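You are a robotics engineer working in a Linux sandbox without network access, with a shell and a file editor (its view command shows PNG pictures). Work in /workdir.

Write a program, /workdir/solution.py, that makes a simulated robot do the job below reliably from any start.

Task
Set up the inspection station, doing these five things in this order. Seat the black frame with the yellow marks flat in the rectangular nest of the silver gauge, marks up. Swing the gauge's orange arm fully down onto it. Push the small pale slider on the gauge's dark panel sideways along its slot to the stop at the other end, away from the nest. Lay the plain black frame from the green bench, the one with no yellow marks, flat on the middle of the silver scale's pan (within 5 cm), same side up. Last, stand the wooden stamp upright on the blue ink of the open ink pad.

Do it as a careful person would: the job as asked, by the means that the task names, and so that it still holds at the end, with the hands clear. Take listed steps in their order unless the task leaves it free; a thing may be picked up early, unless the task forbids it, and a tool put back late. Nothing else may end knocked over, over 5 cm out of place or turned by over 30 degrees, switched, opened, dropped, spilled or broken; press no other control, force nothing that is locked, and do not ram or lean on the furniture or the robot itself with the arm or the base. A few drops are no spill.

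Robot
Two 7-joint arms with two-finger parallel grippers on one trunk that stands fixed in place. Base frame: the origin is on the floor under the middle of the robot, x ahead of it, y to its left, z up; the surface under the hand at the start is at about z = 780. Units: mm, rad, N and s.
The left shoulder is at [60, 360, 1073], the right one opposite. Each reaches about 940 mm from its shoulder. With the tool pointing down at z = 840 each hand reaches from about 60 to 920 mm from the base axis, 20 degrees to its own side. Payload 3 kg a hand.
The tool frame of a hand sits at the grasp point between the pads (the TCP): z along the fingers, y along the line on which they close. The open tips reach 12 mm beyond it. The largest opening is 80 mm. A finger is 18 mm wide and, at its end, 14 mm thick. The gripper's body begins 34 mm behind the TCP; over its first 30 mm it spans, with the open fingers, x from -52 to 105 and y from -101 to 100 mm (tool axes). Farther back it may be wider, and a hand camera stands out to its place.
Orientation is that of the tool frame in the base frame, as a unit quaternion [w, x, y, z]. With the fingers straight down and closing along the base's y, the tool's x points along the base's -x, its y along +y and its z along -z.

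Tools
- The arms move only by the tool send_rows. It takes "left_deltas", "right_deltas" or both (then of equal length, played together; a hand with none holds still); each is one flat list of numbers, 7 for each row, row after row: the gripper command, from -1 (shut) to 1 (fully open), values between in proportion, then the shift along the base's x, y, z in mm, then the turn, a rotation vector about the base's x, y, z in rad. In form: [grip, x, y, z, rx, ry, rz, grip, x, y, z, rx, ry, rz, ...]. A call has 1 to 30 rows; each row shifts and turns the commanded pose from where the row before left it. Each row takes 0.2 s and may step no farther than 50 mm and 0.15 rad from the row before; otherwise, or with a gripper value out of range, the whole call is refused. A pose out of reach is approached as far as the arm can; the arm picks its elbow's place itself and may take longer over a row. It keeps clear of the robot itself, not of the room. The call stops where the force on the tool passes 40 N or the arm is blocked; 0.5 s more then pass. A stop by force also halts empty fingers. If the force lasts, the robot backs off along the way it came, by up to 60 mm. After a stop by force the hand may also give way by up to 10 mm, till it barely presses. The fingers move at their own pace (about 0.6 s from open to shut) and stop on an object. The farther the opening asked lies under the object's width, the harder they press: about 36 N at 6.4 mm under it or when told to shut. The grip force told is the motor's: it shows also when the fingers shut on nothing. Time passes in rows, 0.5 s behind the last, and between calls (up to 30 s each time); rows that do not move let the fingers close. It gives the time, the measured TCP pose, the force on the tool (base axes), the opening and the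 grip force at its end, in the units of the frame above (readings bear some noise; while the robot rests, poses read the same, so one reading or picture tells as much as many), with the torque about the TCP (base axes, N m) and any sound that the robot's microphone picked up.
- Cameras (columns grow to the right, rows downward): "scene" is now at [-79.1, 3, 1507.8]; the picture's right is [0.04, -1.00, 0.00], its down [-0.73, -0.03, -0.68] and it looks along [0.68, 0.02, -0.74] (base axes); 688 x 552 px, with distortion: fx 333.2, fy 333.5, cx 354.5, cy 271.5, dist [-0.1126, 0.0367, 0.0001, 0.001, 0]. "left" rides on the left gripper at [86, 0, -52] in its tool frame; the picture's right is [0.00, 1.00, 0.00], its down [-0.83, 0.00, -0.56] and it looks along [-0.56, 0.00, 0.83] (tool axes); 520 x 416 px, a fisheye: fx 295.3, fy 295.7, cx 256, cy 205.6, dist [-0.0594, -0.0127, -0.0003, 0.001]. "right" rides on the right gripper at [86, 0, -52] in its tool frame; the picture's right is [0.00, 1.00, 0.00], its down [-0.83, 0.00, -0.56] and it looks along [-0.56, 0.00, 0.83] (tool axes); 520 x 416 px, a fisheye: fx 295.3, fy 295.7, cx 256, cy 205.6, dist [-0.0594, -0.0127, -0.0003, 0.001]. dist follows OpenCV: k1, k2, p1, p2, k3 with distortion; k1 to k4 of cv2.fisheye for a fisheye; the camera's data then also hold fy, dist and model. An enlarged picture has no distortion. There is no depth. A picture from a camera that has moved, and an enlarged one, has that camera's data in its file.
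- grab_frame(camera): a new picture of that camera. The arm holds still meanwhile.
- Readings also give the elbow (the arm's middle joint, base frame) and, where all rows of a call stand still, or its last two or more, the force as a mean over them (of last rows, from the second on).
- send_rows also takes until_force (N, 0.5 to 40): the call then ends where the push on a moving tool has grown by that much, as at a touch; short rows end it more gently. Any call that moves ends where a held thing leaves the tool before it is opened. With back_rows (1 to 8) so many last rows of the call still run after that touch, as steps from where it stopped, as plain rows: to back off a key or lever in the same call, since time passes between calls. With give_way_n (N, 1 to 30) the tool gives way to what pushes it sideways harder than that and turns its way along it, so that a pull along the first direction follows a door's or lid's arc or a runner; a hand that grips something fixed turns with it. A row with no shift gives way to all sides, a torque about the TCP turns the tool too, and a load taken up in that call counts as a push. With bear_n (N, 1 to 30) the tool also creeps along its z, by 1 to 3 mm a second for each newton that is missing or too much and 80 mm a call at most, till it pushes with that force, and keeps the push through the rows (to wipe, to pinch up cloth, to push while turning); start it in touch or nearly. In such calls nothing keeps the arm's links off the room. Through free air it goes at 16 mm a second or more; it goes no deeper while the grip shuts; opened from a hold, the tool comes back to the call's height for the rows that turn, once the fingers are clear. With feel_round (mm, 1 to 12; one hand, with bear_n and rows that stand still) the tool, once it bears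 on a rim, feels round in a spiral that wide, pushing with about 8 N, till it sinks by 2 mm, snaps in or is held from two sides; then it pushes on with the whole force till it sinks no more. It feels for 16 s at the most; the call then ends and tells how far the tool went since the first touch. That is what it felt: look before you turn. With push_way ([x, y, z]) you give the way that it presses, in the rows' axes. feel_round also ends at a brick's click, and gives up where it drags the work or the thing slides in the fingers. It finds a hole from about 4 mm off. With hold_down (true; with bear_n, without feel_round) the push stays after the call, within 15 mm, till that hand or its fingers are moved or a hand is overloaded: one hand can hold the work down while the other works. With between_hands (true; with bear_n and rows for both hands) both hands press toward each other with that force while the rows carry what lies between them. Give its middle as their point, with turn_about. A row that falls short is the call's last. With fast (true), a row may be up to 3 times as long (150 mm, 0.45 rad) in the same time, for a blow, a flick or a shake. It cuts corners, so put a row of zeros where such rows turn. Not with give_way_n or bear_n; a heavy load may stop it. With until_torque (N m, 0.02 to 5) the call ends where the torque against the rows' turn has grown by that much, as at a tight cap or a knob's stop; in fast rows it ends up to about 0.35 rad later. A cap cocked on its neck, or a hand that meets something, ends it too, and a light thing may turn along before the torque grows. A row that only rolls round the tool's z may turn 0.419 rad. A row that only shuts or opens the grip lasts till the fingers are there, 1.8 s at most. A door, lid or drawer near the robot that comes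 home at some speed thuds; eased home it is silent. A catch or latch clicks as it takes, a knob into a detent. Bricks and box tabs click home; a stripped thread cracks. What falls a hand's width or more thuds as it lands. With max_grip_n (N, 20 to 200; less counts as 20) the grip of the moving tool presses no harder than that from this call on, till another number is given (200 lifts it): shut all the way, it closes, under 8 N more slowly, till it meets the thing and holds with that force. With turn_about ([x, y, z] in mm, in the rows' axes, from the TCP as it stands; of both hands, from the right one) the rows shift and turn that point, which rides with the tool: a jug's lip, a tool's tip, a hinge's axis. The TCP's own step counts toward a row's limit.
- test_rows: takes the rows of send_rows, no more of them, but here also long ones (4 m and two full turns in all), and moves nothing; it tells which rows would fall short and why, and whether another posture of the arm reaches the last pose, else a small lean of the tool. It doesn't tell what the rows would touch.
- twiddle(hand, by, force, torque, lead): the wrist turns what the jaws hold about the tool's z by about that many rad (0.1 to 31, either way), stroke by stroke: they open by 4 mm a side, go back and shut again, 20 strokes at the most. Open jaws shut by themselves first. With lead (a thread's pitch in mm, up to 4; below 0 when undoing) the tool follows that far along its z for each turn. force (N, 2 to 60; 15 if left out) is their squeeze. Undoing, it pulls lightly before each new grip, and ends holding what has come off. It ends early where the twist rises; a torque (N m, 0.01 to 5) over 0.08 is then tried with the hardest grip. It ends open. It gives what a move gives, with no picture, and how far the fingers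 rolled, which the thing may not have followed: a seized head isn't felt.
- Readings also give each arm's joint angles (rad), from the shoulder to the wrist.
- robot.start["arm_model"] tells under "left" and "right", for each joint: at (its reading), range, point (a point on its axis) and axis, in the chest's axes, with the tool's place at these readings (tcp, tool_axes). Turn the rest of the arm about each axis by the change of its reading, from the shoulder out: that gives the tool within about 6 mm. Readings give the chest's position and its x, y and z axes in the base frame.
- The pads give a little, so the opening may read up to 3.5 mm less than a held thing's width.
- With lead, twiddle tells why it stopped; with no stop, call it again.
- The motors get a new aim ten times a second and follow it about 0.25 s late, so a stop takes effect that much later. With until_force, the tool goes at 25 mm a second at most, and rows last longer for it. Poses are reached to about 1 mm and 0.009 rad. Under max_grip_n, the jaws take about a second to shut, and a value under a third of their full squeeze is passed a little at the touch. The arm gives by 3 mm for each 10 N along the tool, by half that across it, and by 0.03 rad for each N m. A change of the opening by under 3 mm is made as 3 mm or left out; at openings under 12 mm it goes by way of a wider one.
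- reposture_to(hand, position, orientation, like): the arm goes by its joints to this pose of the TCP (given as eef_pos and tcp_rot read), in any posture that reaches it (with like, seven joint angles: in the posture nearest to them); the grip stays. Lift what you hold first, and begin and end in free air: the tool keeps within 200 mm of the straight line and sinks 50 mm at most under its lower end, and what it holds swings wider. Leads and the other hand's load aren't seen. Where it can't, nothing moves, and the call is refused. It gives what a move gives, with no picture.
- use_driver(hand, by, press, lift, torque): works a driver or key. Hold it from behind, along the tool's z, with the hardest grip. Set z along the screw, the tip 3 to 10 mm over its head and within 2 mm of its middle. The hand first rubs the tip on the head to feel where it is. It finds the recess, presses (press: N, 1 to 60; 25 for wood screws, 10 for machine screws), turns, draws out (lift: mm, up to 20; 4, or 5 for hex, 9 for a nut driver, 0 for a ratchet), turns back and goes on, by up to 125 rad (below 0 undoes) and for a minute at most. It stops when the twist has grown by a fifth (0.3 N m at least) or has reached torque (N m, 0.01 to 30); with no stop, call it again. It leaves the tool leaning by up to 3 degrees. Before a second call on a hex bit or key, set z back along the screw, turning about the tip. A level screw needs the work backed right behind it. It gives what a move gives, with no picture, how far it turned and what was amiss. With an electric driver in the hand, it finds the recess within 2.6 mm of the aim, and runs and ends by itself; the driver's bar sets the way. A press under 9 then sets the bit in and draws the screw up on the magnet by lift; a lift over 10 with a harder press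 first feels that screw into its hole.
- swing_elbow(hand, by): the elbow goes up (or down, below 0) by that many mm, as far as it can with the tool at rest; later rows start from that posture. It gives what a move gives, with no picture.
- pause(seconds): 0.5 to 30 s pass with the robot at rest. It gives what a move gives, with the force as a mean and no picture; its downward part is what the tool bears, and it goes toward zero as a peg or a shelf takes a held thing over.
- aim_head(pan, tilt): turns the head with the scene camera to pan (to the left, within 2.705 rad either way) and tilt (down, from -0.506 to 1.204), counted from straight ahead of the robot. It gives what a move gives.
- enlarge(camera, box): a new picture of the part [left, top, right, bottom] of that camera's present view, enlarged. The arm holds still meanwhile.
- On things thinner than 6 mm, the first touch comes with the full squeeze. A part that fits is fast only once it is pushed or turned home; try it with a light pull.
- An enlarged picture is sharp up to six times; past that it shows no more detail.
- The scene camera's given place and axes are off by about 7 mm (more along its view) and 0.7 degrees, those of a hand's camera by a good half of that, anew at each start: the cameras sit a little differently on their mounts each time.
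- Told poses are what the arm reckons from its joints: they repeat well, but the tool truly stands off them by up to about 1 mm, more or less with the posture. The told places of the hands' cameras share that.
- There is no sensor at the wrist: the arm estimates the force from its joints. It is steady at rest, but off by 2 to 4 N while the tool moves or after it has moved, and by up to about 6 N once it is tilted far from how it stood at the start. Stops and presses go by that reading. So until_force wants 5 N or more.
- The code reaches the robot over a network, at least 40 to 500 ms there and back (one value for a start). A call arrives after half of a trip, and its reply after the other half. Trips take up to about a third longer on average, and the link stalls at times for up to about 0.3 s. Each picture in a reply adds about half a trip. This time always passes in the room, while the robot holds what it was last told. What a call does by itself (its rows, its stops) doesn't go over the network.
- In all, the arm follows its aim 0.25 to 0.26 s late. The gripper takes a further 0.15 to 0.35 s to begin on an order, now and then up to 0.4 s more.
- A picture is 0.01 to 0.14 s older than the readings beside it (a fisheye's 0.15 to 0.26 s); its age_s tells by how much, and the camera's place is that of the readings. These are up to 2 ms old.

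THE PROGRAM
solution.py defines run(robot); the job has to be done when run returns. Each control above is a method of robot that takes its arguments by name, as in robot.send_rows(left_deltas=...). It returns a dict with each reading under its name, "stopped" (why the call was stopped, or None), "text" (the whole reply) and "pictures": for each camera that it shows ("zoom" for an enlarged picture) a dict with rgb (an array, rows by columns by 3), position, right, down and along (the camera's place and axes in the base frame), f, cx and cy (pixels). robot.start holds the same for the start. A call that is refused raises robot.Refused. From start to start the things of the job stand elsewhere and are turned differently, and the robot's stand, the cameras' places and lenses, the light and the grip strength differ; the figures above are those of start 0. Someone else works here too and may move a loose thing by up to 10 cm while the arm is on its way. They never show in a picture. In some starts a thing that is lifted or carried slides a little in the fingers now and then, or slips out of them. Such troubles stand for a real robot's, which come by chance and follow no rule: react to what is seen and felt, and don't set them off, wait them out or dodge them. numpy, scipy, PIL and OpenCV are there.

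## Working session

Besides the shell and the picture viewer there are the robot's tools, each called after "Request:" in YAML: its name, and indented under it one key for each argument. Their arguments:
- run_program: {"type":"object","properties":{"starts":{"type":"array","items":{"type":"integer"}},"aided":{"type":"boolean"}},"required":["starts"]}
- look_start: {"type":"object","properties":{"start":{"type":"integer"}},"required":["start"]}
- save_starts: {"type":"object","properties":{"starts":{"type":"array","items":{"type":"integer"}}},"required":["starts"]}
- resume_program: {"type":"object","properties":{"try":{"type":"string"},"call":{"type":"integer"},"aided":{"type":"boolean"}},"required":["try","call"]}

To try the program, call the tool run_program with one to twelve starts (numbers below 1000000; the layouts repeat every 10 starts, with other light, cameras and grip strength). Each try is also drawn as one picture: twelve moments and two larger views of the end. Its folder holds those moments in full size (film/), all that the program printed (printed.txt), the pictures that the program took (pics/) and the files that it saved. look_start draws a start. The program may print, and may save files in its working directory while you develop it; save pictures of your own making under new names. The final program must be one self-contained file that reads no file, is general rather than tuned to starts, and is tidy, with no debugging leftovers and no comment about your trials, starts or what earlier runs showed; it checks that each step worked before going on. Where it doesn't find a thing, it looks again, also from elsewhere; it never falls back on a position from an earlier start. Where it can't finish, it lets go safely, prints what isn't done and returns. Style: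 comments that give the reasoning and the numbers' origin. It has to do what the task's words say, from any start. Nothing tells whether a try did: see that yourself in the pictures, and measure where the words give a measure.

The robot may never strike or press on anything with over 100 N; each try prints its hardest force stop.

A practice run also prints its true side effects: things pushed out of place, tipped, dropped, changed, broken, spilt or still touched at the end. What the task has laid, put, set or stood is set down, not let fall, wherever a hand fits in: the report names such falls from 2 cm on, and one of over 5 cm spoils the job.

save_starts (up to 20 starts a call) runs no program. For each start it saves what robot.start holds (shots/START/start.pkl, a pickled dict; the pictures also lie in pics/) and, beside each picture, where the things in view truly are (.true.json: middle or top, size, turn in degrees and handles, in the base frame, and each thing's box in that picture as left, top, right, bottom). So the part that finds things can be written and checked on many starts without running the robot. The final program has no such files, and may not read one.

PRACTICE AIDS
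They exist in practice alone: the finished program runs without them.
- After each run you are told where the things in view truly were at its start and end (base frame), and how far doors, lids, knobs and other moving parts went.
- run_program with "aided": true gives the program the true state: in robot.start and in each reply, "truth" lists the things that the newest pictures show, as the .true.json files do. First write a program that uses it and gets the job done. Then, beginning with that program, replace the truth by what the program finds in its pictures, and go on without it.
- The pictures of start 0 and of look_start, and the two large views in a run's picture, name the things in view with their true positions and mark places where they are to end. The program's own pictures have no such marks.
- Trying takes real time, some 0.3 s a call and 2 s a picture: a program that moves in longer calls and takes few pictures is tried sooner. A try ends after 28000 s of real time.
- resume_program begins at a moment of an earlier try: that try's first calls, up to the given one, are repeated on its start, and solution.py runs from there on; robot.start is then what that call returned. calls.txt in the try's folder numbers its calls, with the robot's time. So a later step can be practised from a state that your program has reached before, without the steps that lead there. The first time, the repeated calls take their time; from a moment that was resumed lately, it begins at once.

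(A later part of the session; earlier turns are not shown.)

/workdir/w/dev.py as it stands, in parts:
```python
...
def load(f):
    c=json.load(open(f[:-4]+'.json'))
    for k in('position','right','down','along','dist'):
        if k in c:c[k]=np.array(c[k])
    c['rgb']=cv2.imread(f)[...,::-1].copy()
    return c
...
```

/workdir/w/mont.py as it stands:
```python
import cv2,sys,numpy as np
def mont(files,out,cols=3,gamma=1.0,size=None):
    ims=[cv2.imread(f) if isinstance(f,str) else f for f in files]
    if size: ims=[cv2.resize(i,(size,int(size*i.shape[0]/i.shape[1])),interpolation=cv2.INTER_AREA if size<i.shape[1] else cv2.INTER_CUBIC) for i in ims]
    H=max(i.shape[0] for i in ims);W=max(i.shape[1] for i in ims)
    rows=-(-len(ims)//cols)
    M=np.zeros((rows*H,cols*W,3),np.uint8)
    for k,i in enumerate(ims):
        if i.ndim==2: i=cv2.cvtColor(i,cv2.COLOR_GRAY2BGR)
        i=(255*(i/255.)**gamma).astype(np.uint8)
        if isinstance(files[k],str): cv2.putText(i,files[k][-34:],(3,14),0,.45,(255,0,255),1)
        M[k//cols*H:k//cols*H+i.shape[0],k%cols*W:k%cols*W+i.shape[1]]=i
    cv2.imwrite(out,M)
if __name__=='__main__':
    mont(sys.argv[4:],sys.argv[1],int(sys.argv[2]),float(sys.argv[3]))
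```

```bash
cd /workdir; ls -la . src w; cat src/a_vision.py
```

```text
.:
total 40
drwxr-xr-x  8 agent agent 4096 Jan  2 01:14 .
drwxr-xr-x 22 root  root  4096 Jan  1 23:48 ..
drwxr-xr-x  2 agent agent 4096 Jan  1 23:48 pics
drwxr-xr-x  6 agent agent 4096 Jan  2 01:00 runs
drwxr-xr-x 22 agent agent 4096 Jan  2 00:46 shots
-rw-r--r--  1 agent agent 2111 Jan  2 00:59 solution.py
drwxr-xr-x  2 agent agent 4096 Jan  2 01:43 src
drwxr-xr-x  3 agent agent 4096 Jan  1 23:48 start0
drwxr-xr-x  3 agent agent 4096 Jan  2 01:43 w

src:
total 32
drwxr-xr-x 2 agent agent  4096 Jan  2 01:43 .
drwxr-xr-x 8 agent agent  4096 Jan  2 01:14 ..
-rw-r--r-- 1 agent agent 16376 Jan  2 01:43 a_vision.py
-rw-r--r-- 1 agent agent  5128 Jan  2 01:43 b_things.py

w:
total 9904
drwxr-xr-x 3 agent agent    4096 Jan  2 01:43 .
drwxr-xr-x 8 agent agent    4096 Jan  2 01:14 ..
drwxr-xr-x 2 agent agent    4096 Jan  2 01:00 __pycache__
-rw-r--r-- 1 agent agent 1348200 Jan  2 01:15 a.png
-rw-r--r-- 1 agent agent 2399339 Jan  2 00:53 b.png
-rw-r--r-- 1 agent agent    2675 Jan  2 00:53 ba.py
-rw-r--r-- 1 agent agent     176 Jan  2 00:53 cal003.npy
-rw-r--r-- 1 agent agent    2594 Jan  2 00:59 dev.py
-rw-r--r-- 1 agent agent    1508 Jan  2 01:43 lib.py
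-rw-r--r-- 1 agent agent 2071562 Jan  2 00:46 m0.png
-rw-r--r-- 1 agent agent 2138514 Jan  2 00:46 m1.png
-rw-r--r-- 1 agent agent 2109724 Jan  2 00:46 m2.png
-rw-r--r-- 1 agent agent     304 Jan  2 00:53 m2.py
-rw-r--r-- 1 agent agent    1142 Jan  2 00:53 m3.py
-rw-r--r-- 1 agent agent    1493 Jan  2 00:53 meas.py
-rw-r--r-- 1 agent agent     858 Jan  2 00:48 mont.py
-rw-r--r-- 1 agent agent    1270 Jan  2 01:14 s2.py
-rw-r--r-- 1 agent agent    2021 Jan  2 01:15 s3.py
-rw-r--r-- 1 agent agent    3115 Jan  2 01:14 shape.py
-rw-r--r-- 1 agent agent     932 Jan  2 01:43 t1.py
import cv2
import numpy as np
from scipy.spatial.transform import Rotation

X, Y, Z = np.eye(3)


# ---------------------------------------------------------------- geometry

def turn(axis, degrees):
    return Rotation.from_rotvec(np.radians(degrees) * np.asarray(axis, float)).as_matrix()


def wrap(degrees, period=360.0):
    return (degrees + period / 2) % period - period / 2


def unit(v):
    return v / (np.linalg.norm(v, axis=-1, keepdims=True) + 1e-12)


class Pose:
    """A rigid placement: point p, axes R (columns)."""

    def __init__(self, p=(0, 0, 0), R=np.eye(3)):
        self.p, self.R = np.array(p, float), np.array(R, float)

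    def __matmul__(self, other):
        return Pose(self(other.p), self.R @ other.R)

    def __call__(self, points):
        return np.asarray(points, float) @ self.R.T + self.p

    def inv(self):
        return Pose(-self.R.T @ self.p, self.R.T)

    def shifted(self, by):
        return Pose(self.p + by, self.R)

    def nudged(self, d):
        """Moved in its own axes by d = (shift in mm, turn in degrees)."""
        return self @ Pose(d[:3], Rotation.from_rotvec(np.radians(d[3:])).as_matrix())

    @property
    def yaw(self):
        return float(np.degrees(np.arctan2(self.R[1, 0], self.R[0, 0])))

    @property
    def tilt(self):
        return float(np.degrees(np.arccos(np.clip(self.R[2, 2], -1, 1))))


def lying(x, y, z, yaw):
    return Pose((x, y, z), turn(Z, yaw))


# ---------------------------------------------------------------- pictures

# What a part of a model looks like. Where two kinds meet, the later one in this
# list gives the mix of R, G, B in which it is the brighter side of the edge.
OPEN, PALE, DARK, WHITE, INK, WOOD, YELLOW, ORANGE, HIDDEN = range(9)
EDGE_MIX = np.array([[0, 0, 0], [1, 0, 0], [-.2, -.5, -.3], [.4, .4, .2], [-.3, -.7, 1], [1, 0, -1],
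                     [.6, .4, -1], [1, -.8, -.2], [0, 0, 0]], np.float32)


def ramp(value, zero, one):
    return np.clip((value - zero) / (one - zero), 0, 1)


class View:
    """A picture and the camera that took it."""

    def __init__(self, picture, mount=np.zeros(6)):
        self.lens = picture
        self.rgb = cv2.GaussianBlur(np.asarray(picture["rgb"], np.float32), (0, 0), 0.7)
        axes = np.column_stack([picture["right"], picture["down"], picture["along"]])
        self.told = Pose(picture["position"], Rotation.from_matrix(axes).as_matrix())
        self.camera = self.told.nudged(mount)
        self.screens = []  # (model, pose) of what is known to block the view
        self._looks = None

    def pixels(self, points, camera=None):
        """Base points to (column, row); NaN where the lens cannot see them."""
        x, y, z = np.moveaxis((camera or self.camera).inv()(points), -1, 0)
        lens, k = self.lens, self.lens.get("dist")
        r = np.hypot(x, y) + 1e-9
        angle = np.arctan2(r, z)
        if lens.get("model") == "fisheye":
            out = angle * (1 + k[0] * angle**2 + k[1] * angle**4 + k[2] * angle**6 + k[3] * angle**8)
        else:
            out = np.tan(np.minimum(angle, 1.3))
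            if k is not None:
                out = out * (1 + k[0] * out**2 + k[1] * out**4 + k[4] * out**6)
        out = np.where(angle < 1.02, out, np.nan) / r  # the fisheye's picture circle ends near 60 degrees
        return np.stack([lens["cx"] + lens["f"] * out * x, lens["cy"] + lens.get("fy", lens["f"]) * out * y], -1)

    def shows(self, points, margin=2):
        """Which points lie in the picture, and behind none of its screens."""
        px = self.pixels(points)
        size = np.array(self.rgb.shape[1::-1])
        seen = np.all((px > margin) & (px < size - 1 - margin), axis=-1)
        for model, pose in self.screens:
            local = pose.inv()
            seen[seen] = model.cast(local(self.camera.p), local(points[seen]))[1] > 1
        return seen

    @staticmethod
    def sample(image, px):
        px = np.nan_to_num(px, nan=-9).astype(np.float32)
        return cv2.remap(image, px[..., 0], px[..., 1], cv2.INTER_LINEAR, borderMode=cv2.BORDER_REPLICATE)

    def looks(self, kind):
        """How much each pixel looks like a kind, 0 to 1.

        Colours are judged by ratios and brightness against the green bench,
        since exposure and colour cast differ between cameras.
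        """
        if self._looks is None:
            r, g, b = np.moveaxis(self.rgb + 4, -1, 0)
            top, low = np.maximum(np.maximum(r, g), b), np.minimum(np.minimum(r, g), b)
            green = ramp((g - r) / g, .14, .3) * ramp(b / g, 1.2, 1.08)
            bench = (green > .9) & (g > 40)
            level = top / (np.median(g[bench]) if bench.mean() > .02 else 110)
            grey = ramp((top - low) / top, .3, .18)
            warm = ramp((r - b) / r, .2, .35) * ramp(level, .35, .6)
            yellow = warm * ramp((r - b) / r, .5, .62) * ramp(g / r, .66, .74)
            self._looks = {
                OPEN: green * ramp(level, .35, .55),
                PALE: grey * (1 - green) * ramp(level, .65, .95),
                # Glossy black plastic turns grey where it mirrors a lamp.
                DARK: np.maximum(ramp(level, .62, .38), .7 * grey * (1 - green) * ramp(level, 1.1, .75)),
                WHITE: grey * ramp(level, 1.0, 1.4),
                INK: ramp((b - g) / b, .12, .28) * ramp(level, .35, .6),
                WOOD: warm * ramp(g / r, .52, .6) * ramp(g / r, .95, .88) * ramp((r - b) / r, .85, .72),
                YELLOW: yellow,
                ORANGE: warm * ramp(g / r, .68, .58),
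            }
        return self._looks[kind].astype(np.float32)


# ---------------------------------------------------------------- models

class Model:
    """A thing in its own axes, z up from its foot, made of boxes
    (kind, x0, x1, y0, y1, z0, z1) and balls (kind, x, y, z, radius)."""

    def __init__(self, boxes, balls=(), spacing=4.0):
        boxes, balls = np.array(boxes, float), np.array(balls, float).reshape(-1, 5)
        self.kind = np.concatenate([boxes[:, 0], balls[:, 0]]).astype(int)
        self.centres, self.radii = balls[:, 1:4], balls[:, 4]
        self.low, self.high = boxes[:, 1::2], boxes[:, 2::2]
        points, tangents = [], []
        for low, high in zip(self.low, self.high):
            for axis in range(3):
                count = int((high[axis] - low[axis]) / spacing)
                others = [a for a in range(3) if a != axis]
                for ends in ((low, low), (low, high), (high, low), (high, high)):
                    edge = np.empty((count, 3))
                    edge[:, axis] = np.linspace(low[axis], high[axis], count + 2)[1:-1]
                    for other, end in zip(others, ends):
                        edge[:, other] = end[other]
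                    points.append(edge)
                    tangents.append(np.tile(np.eye(3)[axis], (count, 1)))
        self.points, self.tangents = np.concatenate(points), np.concatenate(tangents)

    def cast(self, eye, points):
        """Kind of the first part on each ray from the eye through a point, and
        how far along it is met (1 at the point itself, inf for a miss)."""
        rays = points - eye + 1e-9
        rate = (1 / rays).astype(np.float32).T[:, None, :]
        a = (self.low - eye).astype(np.float32).T[:, :, None] * rate
        b = (self.high - eye).astype(np.float32).T[:, :, None] * rate
        enter, leave = np.minimum(a, b).max(0), np.maximum(a, b).min(0)
        enter[enter > leave] = np.inf
        length, to_centre = np.linalg.norm(rays, axis=1), self.centres - eye
        nearest = to_centre @ rays.T / length
        chord = nearest**2 + (self.radii**2 - np.sum(to_centre**2, axis=1))[:, None]
        enter = np.vstack([enter, np.where(chord > 0, (nearest - np.sqrt(np.abs(chord))) / length, np.inf)])
        enter[enter < 0] = np.inf
        depth = enter.min(0)
        return np.where(np.isfinite(depth), self.kind[enter.argmin(0)], OPEN), depth

    def outline(self, pose, view):
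        """Edge points at which the view should show two kinds meeting.

        Gives the points (own axes), the picture's direction across each edge
        toward its marked side, and that side's kind.
        """
        eye = pose.inv()(view.camera.p)
        points, tangents = [self.points], [self.tangents]
        angles = np.linspace(0, 2 * np.pi, 40, endpoint=False)[:, None]
        for centre, radius in zip(self.centres, self.radii):
            toward, sine = unit(eye - centre), min(radius / np.linalg.norm(eye - centre), 1)
            side = unit(np.cross(toward, X + .3 * Y))
            spokes = np.cos(angles) * side + np.sin(angles) * np.cross(toward, side)
            points.append(centre + radius * (sine * toward + np.sqrt(1 - sine**2) * spokes))
            tangents.append(np.cross(toward, spokes))
        points, tangents = np.concatenate(points), np.concatenate(tangents)
        seen = view.shows(pose(points), margin=4)
        points, tangents = points[seen], tangents[seen]
        distance = np.linalg.norm(points - eye, axis=1, keepdims=True)
        across = unit(np.cross(points - eye, tangents)) * distance / view.lens["f"]  # one pixel
        (a, depth_a), (b, depth_b) = self.cast(eye, points + .2 * across), self.cast(eye, points - .2 * across)
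        keep = (a != b) & (np.maximum(a, b) != HIDDEN) & (np.minimum(depth_a, depth_b) > 1 - 3 / distance[:, 0])
        points, tangents, across, a, b = (v[keep] for v in (points, tangents, across, a, b))
        # Slivers under two pixels wide blur into their neighbours.
        keep = (self.cast(eye, points + 2 * across)[0] == a) & (self.cast(eye, points - 2 * across)[0] == b)
        points, tangents, across, a, b = (v[keep] for v in (points, tangents, across, a, b))
        px = view.pixels(pose(points))
        along = unit(view.pixels(pose(points + .1 * tangents)) - px)
        normal = along[:, ::-1] * [1, -1]
        toward_a = np.sum((view.pixels(pose(points + across)) - px) * normal, axis=1) > 0
        normal *= np.where(toward_a == (a > b), 1, -1)[:, None]
        keep = np.isfinite(normal[:, 0])
        return points[keep], normal[keep], np.maximum(a, b)[keep]


def find_edges(view, px, normal, kind, reach):
    """Offset along each normal, within reach pixels, of the step into the kind; NaN for none."""
    if not len(px):
        return np.zeros(0)
    steps = np.arange(-reach - 1.5, reach + 1.6, .5)
    colours = view.sample(view.rgb, px[:, None] + steps[:, None] * normal[:, None])
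    profile = np.einsum("nsc,nc->ns", colours, EDGE_MIX[kind])
    slope = profile[:, 4:] - profile[:, :-4]
    steps = steps[2:-2]
    peak = (slope[:, 1:-1] >= slope[:, :-2]) & (slope[:, 1:-1] > slope[:, 2:])
    # The root keeps a strong foreign edge from outweighing a near, weaker one.
    merit = np.sqrt(np.maximum(slope[:, 1:-1], 0)) * peak * (1 - .5 * (steps[1:-1] / reach)**2)
    best, rows = merit.argmax(1) + 1, np.arange(len(px))
    before, top, after = (slope[rows, best + i] for i in (-1, 0, 1))
    offset = steps[best] + .25 * (before - after) / np.minimum(before - 2 * top + after, -1e-6)
    return np.where((merit.max(1) > 0) & (top > 8), offset, np.nan)  # 8 grey levels: clear of the grain


FLAT = np.array([50, 50, .01, .01, .01, 20])  # leeway (mm, degrees) of a thing that lies on a known level
FREE = np.array([50, 50, 20, 10, 10, 20])
MOUNT = np.array([2.5, 2.5, 2.5, .4, .4, .4])  # how far a hand camera sits off its told place
EXACT = np.full(6, 1e-3)


def fit(model, pose, views, leeway=FLAT, reaches=(10, 6, 4, 3, 2.5), mount_leeway=EXACT):
    """Moves a model till its outline lies on the edges in the views.

    Gives the pose, the share of the outline that found an edge within 1.5
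    pixels, and a correction of the camera's mount (if that is left free).
    """
    state, sigma = np.zeros(12), np.concatenate([leeway, mount_leeway])
    free = np.flatnonzero(sigma > .02)
    cameras = [view.camera for view in views]
    share = 0.0
    for reach in reaches:
        now, matches, total = pose.nudged(state[:6]), [], 0
        for view, camera in zip(views, cameras):
            view.camera = camera.nudged(state[6:])
            points, normal, kind = model.outline(now, view)
            px = view.pixels(now(points))
            offset = find_edges(view, px, normal, kind, reach)
            view.camera = camera
            ok = np.isfinite(offset)
            total += len(ok)
            matches.append((view, points[ok], normal[ok], px[ok] + offset[ok, None] * normal[ok]))
        if sum(len(match[1]) for match in matches) < 12:
            return pose, 0.0, np.zeros(6)

        def misses(s):
            placed = pose.nudged(s[:6])
            return np.nan_to_num(np.concatenate([
                np.sum((view.pixels(placed(points), view.camera.nudged(s[6:])) - target) * normal, axis=1)
                for view, points, normal, target in matches]), nan=reach)

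        miss = misses(state)
        slope = np.column_stack([np.clip(misses(state + .01 * np.eye(12)[i]) - miss, -.5, .5) / .01 for i in free])
        step = np.zeros(len(free))
        for scale in np.geomspace(reach / 2, reach / 5, 6):
            # Neighbouring points err alike, so about ten of them count as one measurement.
            weight = .1 / (1 + ((miss + slope @ step) / scale)**2)**2
            system = slope.T @ (slope * weight[:, None]) + np.diag(sigma[free]**-2)
            step = -np.linalg.solve(system, slope.T @ (weight * miss) + state[free] / sigma[free]**2)
        state[free] += step
        share = np.sum(np.abs(miss + slope @ step) < 1.5) / total
    return pose.nudged(state[:6]), float(share), state[6:]


def level_grid(x0, x1, y0, y1, z, cell):
    xs, ys = np.arange(x0, x1 + cell / 2, cell), np.arange(y0, y1 + cell / 2, cell)
    return np.stack([*np.meshgrid(xs, ys, indexing="ij"), np.full((len(xs), len(ys)), float(z))], -1)


def match(model, view, area, foot, yaws, cell, parallax=True):
    """Slides and turns a model's colour patches over an area (x0, x1, y0, y1) of the bench.

    A patch scores by how much more it looks like its kind than its surroundings
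    do. Gives the best score (0 to 1) and yaw at each place, and the places.
    """
    level = foot + np.median(model.high[:, 2]) * .7
    half = cell * np.ceil(np.linalg.norm(model.points[:, :2], axis=1).max() / cell + 8)
    x0, x1, y0, y1 = area
    ground = level_grid(x0 - half, x1 + half, y0 - half, y1 + half, level, cell)
    px, seen = view.pixels(ground), view.shows(ground)
    kinds = [kind for kind in np.unique(model.kind) if kind not in (WHITE, HIDDEN)]
    looks = {kind: np.where(seen, view.sample(view.looks(kind), px), np.float32(.3)) for kind in kinds}
    middle = np.array([(x0 + x1) / 2, (y0 + y1) / 2, 0])
    patch = level_grid(-half, half, -half, half, level, cell) + middle
    eye = view.camera.p if parallax else middle + 1e4 * Z
    scores = []
    for yaw in yaws:
        local = lying(*middle[:2], foot, yaw).inv()
        drawn = model.cast(local(eye), local(patch.reshape(-1, 3)))[0].reshape(patch.shape[:2])
        score, total = 0, 1e-9
        for kind in kinds:
            inside = drawn == kind
            around = (cv2.dilate(inside.astype(np.uint8), np.ones((9, 9))) > 0) & ~inside & (drawn != HIDDEN)
            template = inside / (inside.sum() + 1) - around / (around.sum() + 1)
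            weight = np.sqrt(inside.sum())
            score = score + weight * cv2.matchTemplate(looks[kind], template.astype(np.float32), cv2.TM_CCORR)
            total += weight
        scores.append(score / total)
    scores, rim = np.array(scores), len(patch) // 2
    return scores.max(0), np.asarray(yaws)[scores.argmax(0)], ground[rim:rim + scores.shape[1], rim:rim + scores.shape[2], :2]


def agreement(model, pose, view, kind):
    """How much the view looks like a kind where the model shows that kind; NaN if that is out of sight."""
    boxes = model.kind[:len(model.low)] == kind
    steps = np.stack(np.meshgrid(*[np.linspace(.2, .8, 6)] * 2, [.99]), -1).reshape(-1, 1, 3)
    points = (model.low[boxes] + steps * (model.high - model.low)[boxes]).reshape(-1, 3)
    points = pose(points[model.cast(pose.inv()(view.camera.p), points)[0] == kind])
    points = points[view.shows(points)]
    if len(points) < 6:
        return np.nan
    return float(view.sample(view.looks(kind), view.pixels(points)[None]).mean())
```

```bash
cd /workdir; cat src/b_things.py; cat w/lib.py; cat w/t1.py; cat w/dev.py
```

```text
# ---------------------------------------------------------------- the things
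# All sizes are in mm, measured in calibrated close-up pictures.

BENCH = 780.0
WORK_AREA = (170, 960, -800, 800)  # the part of the bench that the hands can get at

# A frame is 190 x 150 x 36 with its lugs; the thin back wall is at -y, the front bar at +y.
FRAME_BOXES = [
    (DARK, -81.5, 95, -75, -72.5, 0, 36),  # back wall
    (DARK, -68, 81.5, -75, 3, 0, 3.4),  # floor
    (DARK, -68, 81.5, 3, 12.4, 0, 21.5),  # cross beam
    (DARK, -33.8, 42.8, 12.4, 19.4, 13.7, 15.7),  # its ledge
    (DARK, -68, 81.5, 60.7, 74.7, 0, 17.2),  # front bar
    (DARK, -81.5, -68, -75, 75, 0, 24), (DARK, 81.5, 95, -75, 75, 0, 24),  # side rails
    (DARK, -81.5, -79, -75, -56.7, 24, 36), (DARK, 92.5, 95, -75, -56.7, 24, 36),  # their raised ends
    (DARK, -81.5, -79, 25.6, 75, 24, 33), (DARK, 92.5, 95, 25.6, 75, 24, 33),
    (DARK, -95, -81.5, 50.4, 65, 3, 24.3), (DARK, -89, -81.5, -59.5, -44.5, 10, 19.3),  # lugs
]
MARK_BOXES = [(YELLOW, 26.6, 53.1, -24.1, -5.8, 3.4, 3.5), (YELLOW, -51.3, 47.1, 62.8, 71.8, 17.2, 17.3)]

# The gauge's origin is on the bench under the middle of the nest; x points to the hinge.
NEST_FLOOR, FENCE_TOP = 12.0, 26.0
PIVOT = np.array([140, -7, 67.0])
SLIDER = np.array([-25, -154, 58.4])  # middle of its top when at the nest's end of the slot
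SLIDER_TRAVEL = 18.0
GAUGE_BOXES = [
    (PALE, -104.5, 184, -206, 127.5, 11.5, NEST_FLOOR),  # plate; its sides mirror the bench
    (PALE, -92, -78, -112, 112, 12, FENCE_TOP), (PALE, 78, 92, -112, 112, 12, FENCE_TOP),
    (PALE, -92, 92, -112, -98, 12, FENCE_TOP), (PALE, -92, 92, 98, 112, 12, FENCE_TOP),
    (DARK, -59.4, 78.8, -202, -123.2, 12, 46.6),  # panel
    (HIDDEN, -35, -15, -181, -146, 46.6, 60),  # slider, anywhere in its slot
    (HIDDEN, 116, 164, -30, 16, 12, 85),  # hinge posts
]
SLIDER_MODEL = Model([(WHITE, -8, 8, -6.5, 6.5, -11.8, 0), (DARK, -16, 16, -30, 30, -13, -11.8)], spacing=1.5)
# The gauge's arm, lying down, from its pivot: bar, probe pin and knob.
LEVER_MODEL = Model([(ORANGE, -162, 0, -11, 11, -6, 6), (HIDDEN, -77, -67, -5, 5, -38, -6)], [(HIDDEN, -145, 0, 30, 17)])

PAN = np.array([18, 0, 18.0])  # middle of the pan; the display takes the scale's near end
INK_TOP = 14.0


class Thing:
    """What is known of a thing: its model, how to search for it and where it was last seen."""

    def __init__(self, name, model, cell, yaws):
        self.name, self.model, self.cell, self.yaws = name, model, cell, yaws
        self.pose = None


def make_things():
    facing = np.arange(-40, 41, 5)  # gauge and scale face the robot
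    stamp = Model([(WOOD, -30.4, 30.4, -15, 15, 3.2, 16.2)],
                  [(WOOD, 0, 0, z, radius) for z, radius in ((62.5, 15.5), (52, 12.5), (42, 9.5), (32, 7.5), (22, 8))], 2)
    pad = Model([(INK, -49.4, 49.4, -30.7, 30.7, 0, INK_TOP), (DARK, -53.5, 53.5, -34.6, 34.6, 0, INK_TOP - .1)], spacing=3)
    return (Thing("gauge", Model(GAUGE_BOXES), 5, facing),
            Thing("scale", Model([(PALE, -145, 145, -115, 115, 16, 18)]), 5, facing),
            Thing("marked frame", Model(FRAME_BOXES + MARK_BOXES), 3.5, np.arange(0, 360, 7.5)),
            Thing("plain frame", Model(FRAME_BOXES), 3.5, np.arange(0, 360, 7.5)),
            Thing("stamp", stamp, 1.8, np.arange(0, 180, 10)),
            Thing("ink pad", pad, 2.2, np.arange(0, 180, 7.5)))


MARKS = Model(FRAME_BOXES + MARK_BOXES)


def gripper_model(width):
    """The gripper in tool axes: the two fingertips, their shanks, the body and the camera."""
    half = width / 2
    boxes = [(HIDDEN, -52, 40, -101, 101, -64, -34), (HIDDEN, 88, 105, -25, 25, -64, -54)]
    for side in (1, -1):
        for x, inner, outer, z0, z1 in ((10, 0, 15, -10, 12), (12, 6, 22, -22, -8), (12, 8, 28, -34, -20)):
            boxes.append((HIDDEN, -x, x, *sorted([side * (half + inner), side * (half + outer)]), z0, z1))
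    return Model(boxes, spacing=50)


def search(thing, view, area=WORK_AREA, foot=BENCH):
    """The best sighting of a thing in an area as (score, pose), or None."""
    scores, yaws, places = match(thing.model, view, area, foot, thing.yaws[::2], 1.6 * thing.cell, parallax=False)
    sightings = []
    for _ in range(3):
        peak = np.unravel_index(scores.argmax(), scores.shape)
        if scores[peak] < .15:
            break
        x, y = places[peak]
        slack = 10 * thing.cell
        scores[np.linalg.norm(places - (x, y), axis=-1) < 2.5 * slack] = 0
        fine, yaw, place = match(thing.model, view, (x - slack, x + slack, y - slack, y + slack), foot, thing.yaws, thing.cell)
        best = np.unravel_index(fine.argmax(), fine.shape)
        pose, share, _ = fit(thing.model, lying(*place[best], foot, yaw[best]), [view], reaches=(6, 4, 2.5, 2.5))
        if "frame" in thing.name:
            marks = agreement(MARKS, pose, view, YELLOW)
            if not (marks > .25 if "marked" in thing.name else marks < .1):
                continue
        sightings.append((float(fine[best]) * share, pose, float(fine[best]), share))
    return max(sightings, key=lambda sighting: sighting[0], default=None)
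import sys,glob,json,pickle,os
sys.path.insert(0,'/workdir/w')
for _f in sorted(glob.glob('/workdir/src/[a-y]_*.py')): exec(compile(open(_f).read(),_f,'exec'))
from mont import mont
from dev import load
def draw(view,model,pose,g=.7,s=1):
    im=(255*(np.asarray(view.lens['rgb'])[...,::-1]/255.)**g).astype('uint8').copy()
    if s!=1: im=cv2.resize(im,None,fx=s,fy=s,interpolation=cv2.INTER_CUBIC)
    for m,p in (zip(model,pose) if isinstance(model,list) else [(model,pose)]):
        pts,n,k=m.outline(p,view);px=view.pixels(p(pts));off=find_edges(view,px,n,k,2.5)
        for q,o in zip(px,off): cv2.circle(im,tuple(int(round(v*16)) for v in (q+.5)*s-.5),16,(0,255,0) if abs(o)<1.5 else (0,0,255),-1,cv2.LINE_AA,4)
    return im
def tool_of(r,h):
    q=r[h+'_tcp_rot'];return Pose(r[h+'_eef_pos'],Rotation.from_quat([*q[1:],q[0]]).as_matrix())
def true_poses(things):
    T={}
    for t in things:
        n=t['name']
        if n=='gauge nest':T['gauge']=lying(*t['top'][:2],780,t['yaw']+90)
        if n=='kitchen scale pan':T['scale']=lying(t['top'][0]-18,t['top'][1],780,t['yaw']+90)
        if n=='ink pad' and 'top' in t:T['ink pad']=lying(*t['top'][:2],780,t['yaw'])
        for a,b,h in(('yellow-marked master frame','marked frame',18),('plastic frame','plain frame',18),('rubber stamp','stamp',39)):
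            if n==a:T[b]=lying(*t['centre'][:2],t['centre'][2]-h,t['yaw'])
    return T
def err(name,p,t):
    return np.r_[p.p-t.p,wrap(p.yaw-t.yaw,180 if name in('stamp','ink pad') else 360)]
from lib import *
import time
np.set_printoptions(suppress=True,precision=1,linewidth=200)
things=make_things();ims=[]
for i in range(int(sys.argv[1]),int(sys.argv[2])):
    s=pickle.load(open(f'/workdir/shots/{i}/start.pkl','rb'));T=true_poses(json.load(open(f'/workdir/shots/{i}/pics/000_scene.true.json'))['things'])
    for c in('scene','left','right'):
        v=View(s['pictures'][c]);t0=time.time()
        if c!='scene':v.screens=[(gripper_model(80),tool_of(s,c))]
        o=[]
        for th in things:
            r=search(th,v);vis=v.shows(T[th.name].p[None]+[0,0,15])[0]
            if r is None:o.append(f"{th.name[:6]} {'--MISS--' if vis else '        '}     ");continue
            e=err(th.name,r[1],T[th.name]);ok=np.hypot(*e[:2])<25 and abs(e[3])<12
            o.append(f"{th.name[:6]} {r[2]:.2f} {r[3]:.2f} {'ok ' if ok else 'BAD' if vis else 'bad'}")
        print(i,c[0],' | '.join(o),round(time.time()-t0,1))
import numpy as np, pickle, os, sys, time, json, cv2
from scipy.spatial.transform import Rotation as Rot
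def R_of(q): return Rot.from_quat([q[1],q[2],q[3],q[0]]).as_matrix()
DOWN=np.diag([-1.,1,-1])
def pose(yaw=0,pitch=0,roll=0):
    return Rot.from_euler('z',yaw,degrees=True).as_matrix()@Rot.from_euler('y',-pitch,degrees=True).as_matrix()@Rot.from_euler('x',roll,degrees=True).as_matrix()@DOWN
class S: pass
def rows_to(p0,R0,p,R,g,step=45):
    d=np.array(p)-p0; rv=Rot.from_matrix(R@R0.T).as_rotvec()
    n=int(max(1,np.ceil(np.linalg.norm(d)/step),np.ceil(np.linalg.norm(rv)/0.14)))
    return [float(x) for x in [g,*(d/n),*(rv/n)]*n]
def move(h,p,R=None,g=1,step=45,**kw):
    p0=np.array(S.r[h+'_eef_pos']);R0=R_of(S.r[h+'_tcp_rot'])
    rows=rows_to(p0,R0,p,R0 if R is None else R,g,step)+[g,0,0,0,0,0,0]
    S.r=S.robot.send_rows(**{h+'_deltas':rows},**kw)
    print('move',np.round(p,1),(S.r['stopped'] or '')[:75],S.r[h+'_eef_pos'],'F',S.r[h+'_wrist_force'],'w',S.r[h+'_width'],S.r[h+'_grasp_force'])
    return S.r
def proj(c,P):
    d=np.array(P,float)-c['position']; x,y,z=d@c['right'],d@c['down'],d@c['along']
    if c.get('model')=='fisheye':
        r=np.hypot(x,y)+1e-9; t=np.arctan2(r,z); k=c['dist']; td=t*(1+k[0]*t**2+k[1]*t**4+k[2]*t**6+k[3]*t**8)
        return c['cx']+c['f']*td*x/r, c['cy']+c['fy']*td*y/r
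    x=x/z;y=y/z
    if c.get('model')=='radial':
        k=c['dist'];r2=x*x+y*y;s=1+k[0]*r2+k[1]*r2**2+k[4]*r2**3
        x,y=x*s+2*k[2]*x*y+k[3]*(r2+2*x*x),y*s+k[2]*(r2+2*y*y)+2*k[3]*x*y
    return c['cx']+c['f']*x,c['cy']+c.get('fy',c['f'])*y
CAM=np.array([86,0,-52.]);ALONG=np.array([-.5616,0,.8274])
def view(h,P,dist,yaw,pitch,half=None,roll=0):
    R=pose(yaw,pitch,roll)
    p=np.array(P)-R@(CAM+ALONG*dist)
    move(h,p,R)
    if half:
        return S.robot.enlarge(camera=h,box=[256-half,205-half,256+half,205+half])
def load(f):
    c=json.load(open(f[:-4]+'.json'))
    for k in('position','right','down','along','dist'):
        if k in c:c[k]=np.array(c[k])
    c['rgb']=cv2.imread(f)[...,::-1].copy()
    return c
def truth(names=('master',),cam='scene'):
    r=S.robot.grab_frame(camera=cam)
    for t in r.get('truth',[]):
        if any(n in t['name'] for n in names): print('   T',t['name'][:12],{k:v for k,v in t.items() if k in('centre','yaw','tilt','now','foot_top_z','handles')})
def grip(h,w,**kw):
    S.r=S.robot.send_rows(**{h+'_deltas':[w/40-1,0,0,0,0,0,0]*2},**kw)
    print('grip',S.r['stopped'],S.r[h+'_eef_pos'],'F',S.r[h+'_wrist_force'],'w',S.r[h+'_width'],S.r[h+'_grasp_force'])
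def here(h): return np.array(S.r[h+'_eef_pos'])
```

```bash
cd /workdir; cat solution.py; ls runs/*; python3 - <<'E'
import pickle,json
s=pickle.load(open('shots/0/start.pkl','rb'))
print({k:(v if k not in('pictures','text') else None) for k,v in s.items()})
print(json.dumps(json.load(open('shots/0/pics/000_scene.true.json')))[:5000])
E
```

```text
import sys; sys.path.insert(0,'/workdir/w')
from dev import *
def run(robot):
    S.r=robot.start;S.robot=robot;h='left'
    move('right',[450,-450,1200],pose(0))
    a=np.radians(162);ex=np.array([np.cos(a),np.sin(a),0]);ey=np.array([-np.sin(a),np.cos(a),0]);ez=np.array([0,0,1.]);O=np.array([565,70,780.])
    P=O+7*ex-74*ey+29*ez
    move(h,P+80*ez,pose(-18),g=-.4)
    move(h,P,g=-.4,until_force=8); truth(cam='left')
    grip(h,0)
    move(h,P+80*ez,g=-1); truth(cam='left')
    N=np.array([785,92,792.]);ex=np.array([0,-1.,0]);ey=np.array([1.,0,0])
    Q=N+7*ex-74*ey+29*ez
    move(h,Q+[-60,0,68],pose(90),g=-1,step=20)
    move(h,Q+[0,0,68],pose(90),g=-1,step=20)
    move(h,Q+20*ez,g=-1,step=20); truth(cam='left');truth();robot.enlarge(camera='left',box=[86,35,426,375])
    move(h,Q-10*ez,g=-1,until_force=8); truth(cam='left')
    move(h,Q+2*ez,g=-1)
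    for d in([0,20,0],[0,-20,0],[10,0,0],[-10,0,0]):
        move(h,Q+2*ez+d,g=-1,until_force=5); truth(cam='left')
        move(h,Q+2*ez,g=-1)
    move(h,Q,g=-1)
    grip(h,20)
    move(h,Q+120*ez,g=-.5); truth(cam='left')
    move(h,[700,85,1000],pose(0,40),g=0); truth(('master','gauge arm'),cam='left')
    piv=np.array([925,85,847.])
    def pt(a,r=160,o=0):
        a=np.radians(a);return piv+r*np.array([-np.cos(a),0,np.sin(a)])+o*np.array([np.sin(a),0,np.cos(a)])
    move(h,pt(85)+[-60,0,30],pose(0,60),g=0);truth(('gauge arm',),cam='left')
    move(h,pt(85),g=0,until_force=8);truth(('gauge arm',),cam='left')
    grip(h,0,max_grip_n=20)
    for a in [75,60,45,30,15,8,3,-2,-7]:
        move(h,pt(a),pose(0,35+25*max(a,0)/85),g=-1,step=8,until_force=12);truth(('gauge arm',),cam='left')
        if S.r['stopped']:break
    grip(h,40)
    move(h,here(h)+[-40,0,60],g=0);truth(('gauge arm','master'),cam='left')
    move(h,[680,20,980],pose(0,0),g=1)
    robot.enlarge(camera='left',box=[86,35,426,375])
    view(h,[800,85,840],250,-70,15,130)
    move(h,[780,85,940],pose(0,0),g=-1)
    move(h,[780,85,870],g=-1,until_force=8);truth(('gauge arm','master'),cam='left')
    move(h,[780,85,940],g=-1);truth(('gauge arm','master'),cam='left')
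runs/002_start0:
calls.txt
film
film.png
pics
printed.txt
solution.py

runs/003_start0:
calls.txt
film
film.png
pics
printed.txt
solution.py

runs/004_start0:
calls.txt
film
film.png
pics
printed.txt
solution.py

runs/005_start0:
calls.txt
film
film.png
pics
printed.txt
solution.py
{'stopped': None, 'text': None, 'time_s': 0.0, 'left_eef_pos': [575.9, 233.9, 1221.0], 'left_tcp_rot': [0.0, 0.0, 1.0, 0.0], 'left_wrist_force': [0.0, 0.0, 0.0], 'left_ft_torque': [0.0, 0.0, 0.0], 'left_width': 80.1, 'left_grasp_force': 0.0, 'left_joint angles': [0.148, -0.096, 0.087, 1.796, 0.009, 1.442, 0.234], 'left_elbow': [110.0, 345.0, 1395.1], 'right_eef_pos': [548.2, -280.1, 1228.4], 'right_tcp_rot': [0.0, 0.0, 1.0, 0.0], 'right_wrist_force': [0.0, 0.0, 0.0], 'right_ft_torque': [0.0, 0.0, 0.0], 'right_width': 80.1, 'right_grasp_force': 0.1, 'right_joint angles': [0.08, -0.208, 0.073, 1.897, 0.016, 1.452, 0.15], 'right_elbow': [75.0, -353.0, 1398.9], 'chest position': [-0.1, 0.0, 1072.9], 'chest axes': [[1.0, 0.0, 0.0], [0.0, 1.0, 0.0], [0.0, 0.0, 1.0]], 'head pan, tilt': [0.035, 0.826], 'pictures': None, 'arm_model': {'left': {'at': [0.14835, -0.09669, 0.08639, 1.79559, 0.00838, 1.44234, 0.23335], 'range': [[-2.86234, 2.86234], [-1.72788, 1.72788], [-2.86234, 2.86234], [0.10472, 3.03687], [-2.86234, 2.86234], [-0.57596, 3.12414], [-3.64774, 2.07694]], 'point': [[60.0, 360.0, 0.0], [60.0, 360.0, 0.0], [29.8, 364.5, 314.5], [109.7, 345.4, 322.5], [490.3, 254.2, 355.1], [490.3, 254.2, 355.1], [575.9, 233.9, 248.1]], 'axis': [[0.0, 0.0, -1.0], [0.1478, 0.989, 0.0], [0.0955, -0.0143, -0.9953], [0.2322, 0.9726, 0.0083], [-0.9649, 0.2293, 0.128], [0.2312, 0.9729, 0.0], [0.0, 0.0, 1.0]], 'slides': [False, False, False, False, False, False, False], 'tcp': [575.9, 233.9, 148.1], 'tool_axes': [[-1.0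, -0.0001, 0.0], [-0.0001, 1.0, 0.0], [0.0, 0.0, -1.0]]}, 'right': {'at': [0.07994, -0.20822, 0.07278, 1.89752, 0.01536, 1.45176, 0.1494], 'range': [[-2.86234, 2.86234], [-1.72788, 1.72788], [-2.86234, 2.86234], [0.10472, 3.03687], [-2.86234, 2.86234], [-0.57596, 3.12414], [-3.64774, 2.07694]], 'point': [[60.0, -360.0, 0.0], [60.0, -360.0, 0.0], [-5.1, -365.2, 309.2], [74.6, -352.8, 326.2], [461.2, -293.3, 362.5], [461.2, -293.3, 362.5], [548.2, -280.2, 255.5]], 'axis': [[0.0, 0.0, 1.0], [-0.0799, 0.9968, 0.0], [-0.2061, -0.0165, 0.9784], [-0.1507, 0.9885, -0.0151], [0.9819, 0.1479, -0.1187], [-0.1489, 0.9889, 0.0003], [0.0, 0.0003, -1.0]], 'slides': [False, False, False, False, False, False, False], 'tcp': [548.2, -280.2, 155.5], 'tool_axes': [[-1.0, 0.0, 0.0], [0.0, 1.0, 0.0003], [0.0, 0.0003, -1.0]]}}}
{"time_s": 0.0, "things": [{"name": "yellow-marked master frame", "centre": [565.0, 70.0, 798.0], "size": [190.0, 150.0, 36.0], "yaw": 162.0, "tilt": 0, "foot_top_z": [780.0, 816.0], "box": [298, 241, 372, 305]}, {"name": "gauge nest", "top": [785.0, 92.0, 792.0], "size": [196.0, 156.0], "yaw": -90.0}, {"name": "gauge arm", "centre": [922.0, 85.0, 935.0], "handles": [[946.0, 85.0, 994.0]], "moves": "turns", "axis": [0.0, 1.0, 0.0], "pivot": [925.0, 85.0, 847.0], "now": 85.0, "shut_open": [0.0, 108.0], "box": [335, 137, 344, 187]}, {"name": "gauge switch", "centre": [760.0, -62.0, 833.0], "handles": [[760.0, -62.0, 834.0]], "moves": "slides", "axis": [0.0, -1.0, 0.0], "now": 0.0, "shut_open": [0.0, 18.0]}, {"name": "plastic frame", "centre": [333.0, -229.0, 798.0], "size": [190.0, 150.0, 36.0], "yaw": -39.0, "tilt": 0, "foot_top_z": [780.0, 816.0], "box": [409, 301, 503, 393]}, {"name": "kitchen scale pan", "top": [838.0, -270.0, 798.0], "size": [206.0, 210.0], "yaw": -90.0},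 {"name": "rubber stamp", "centre": [260.0, -40.0, 819.0], "size": [62.0, 32.0, 78.0], "yaw": 94.0, "tilt": 0, "foot_top_z": [780.0, 858.0], "handles": [[260.0, -40.0, 841.0]], "box": [363, 354, 391, 380]}, {"name": "ink pad", "top": [253.0, 65.0, 794.0], "size": [96.0, 58.0], "yaw": 7.0}, {"name": "offcut tin", "centre": [550.0, 235.0, 797.0], "size": [90.0, 120.0, 35.0], "yaw": -87.0, "tilt": 0, "foot_top_z": [780.0, 815.0], "box": [260, 252, 298, 291]}, {"name": "plastic offcut", "centre": [515.0, 251.0, 787.0], "size": [19.0, 6.0, 5.0], "yaw": -102.0, "tilt": 1, "foot_top_z": [784.0, 789.0]}, {"name": "blue wiping cloth", "centre": [565.0, -320.0, 783.0], "corners": [[629.0, -376.0, 782.0], [622.0, -257.0, 781.0], [501.0, -263.0, 781.0], [510.0, -383.0, 781.0]], "top_z": 800.0, "own_corners": [[501.0, -263.0, 781.0], [500.0, -269.0, 783.0], [503.0, -269.0, 784.0], [506.0, -264.0, 786.0]], "lies_open": 0.27, "box": [448, 261, 500, 294]}]}
```

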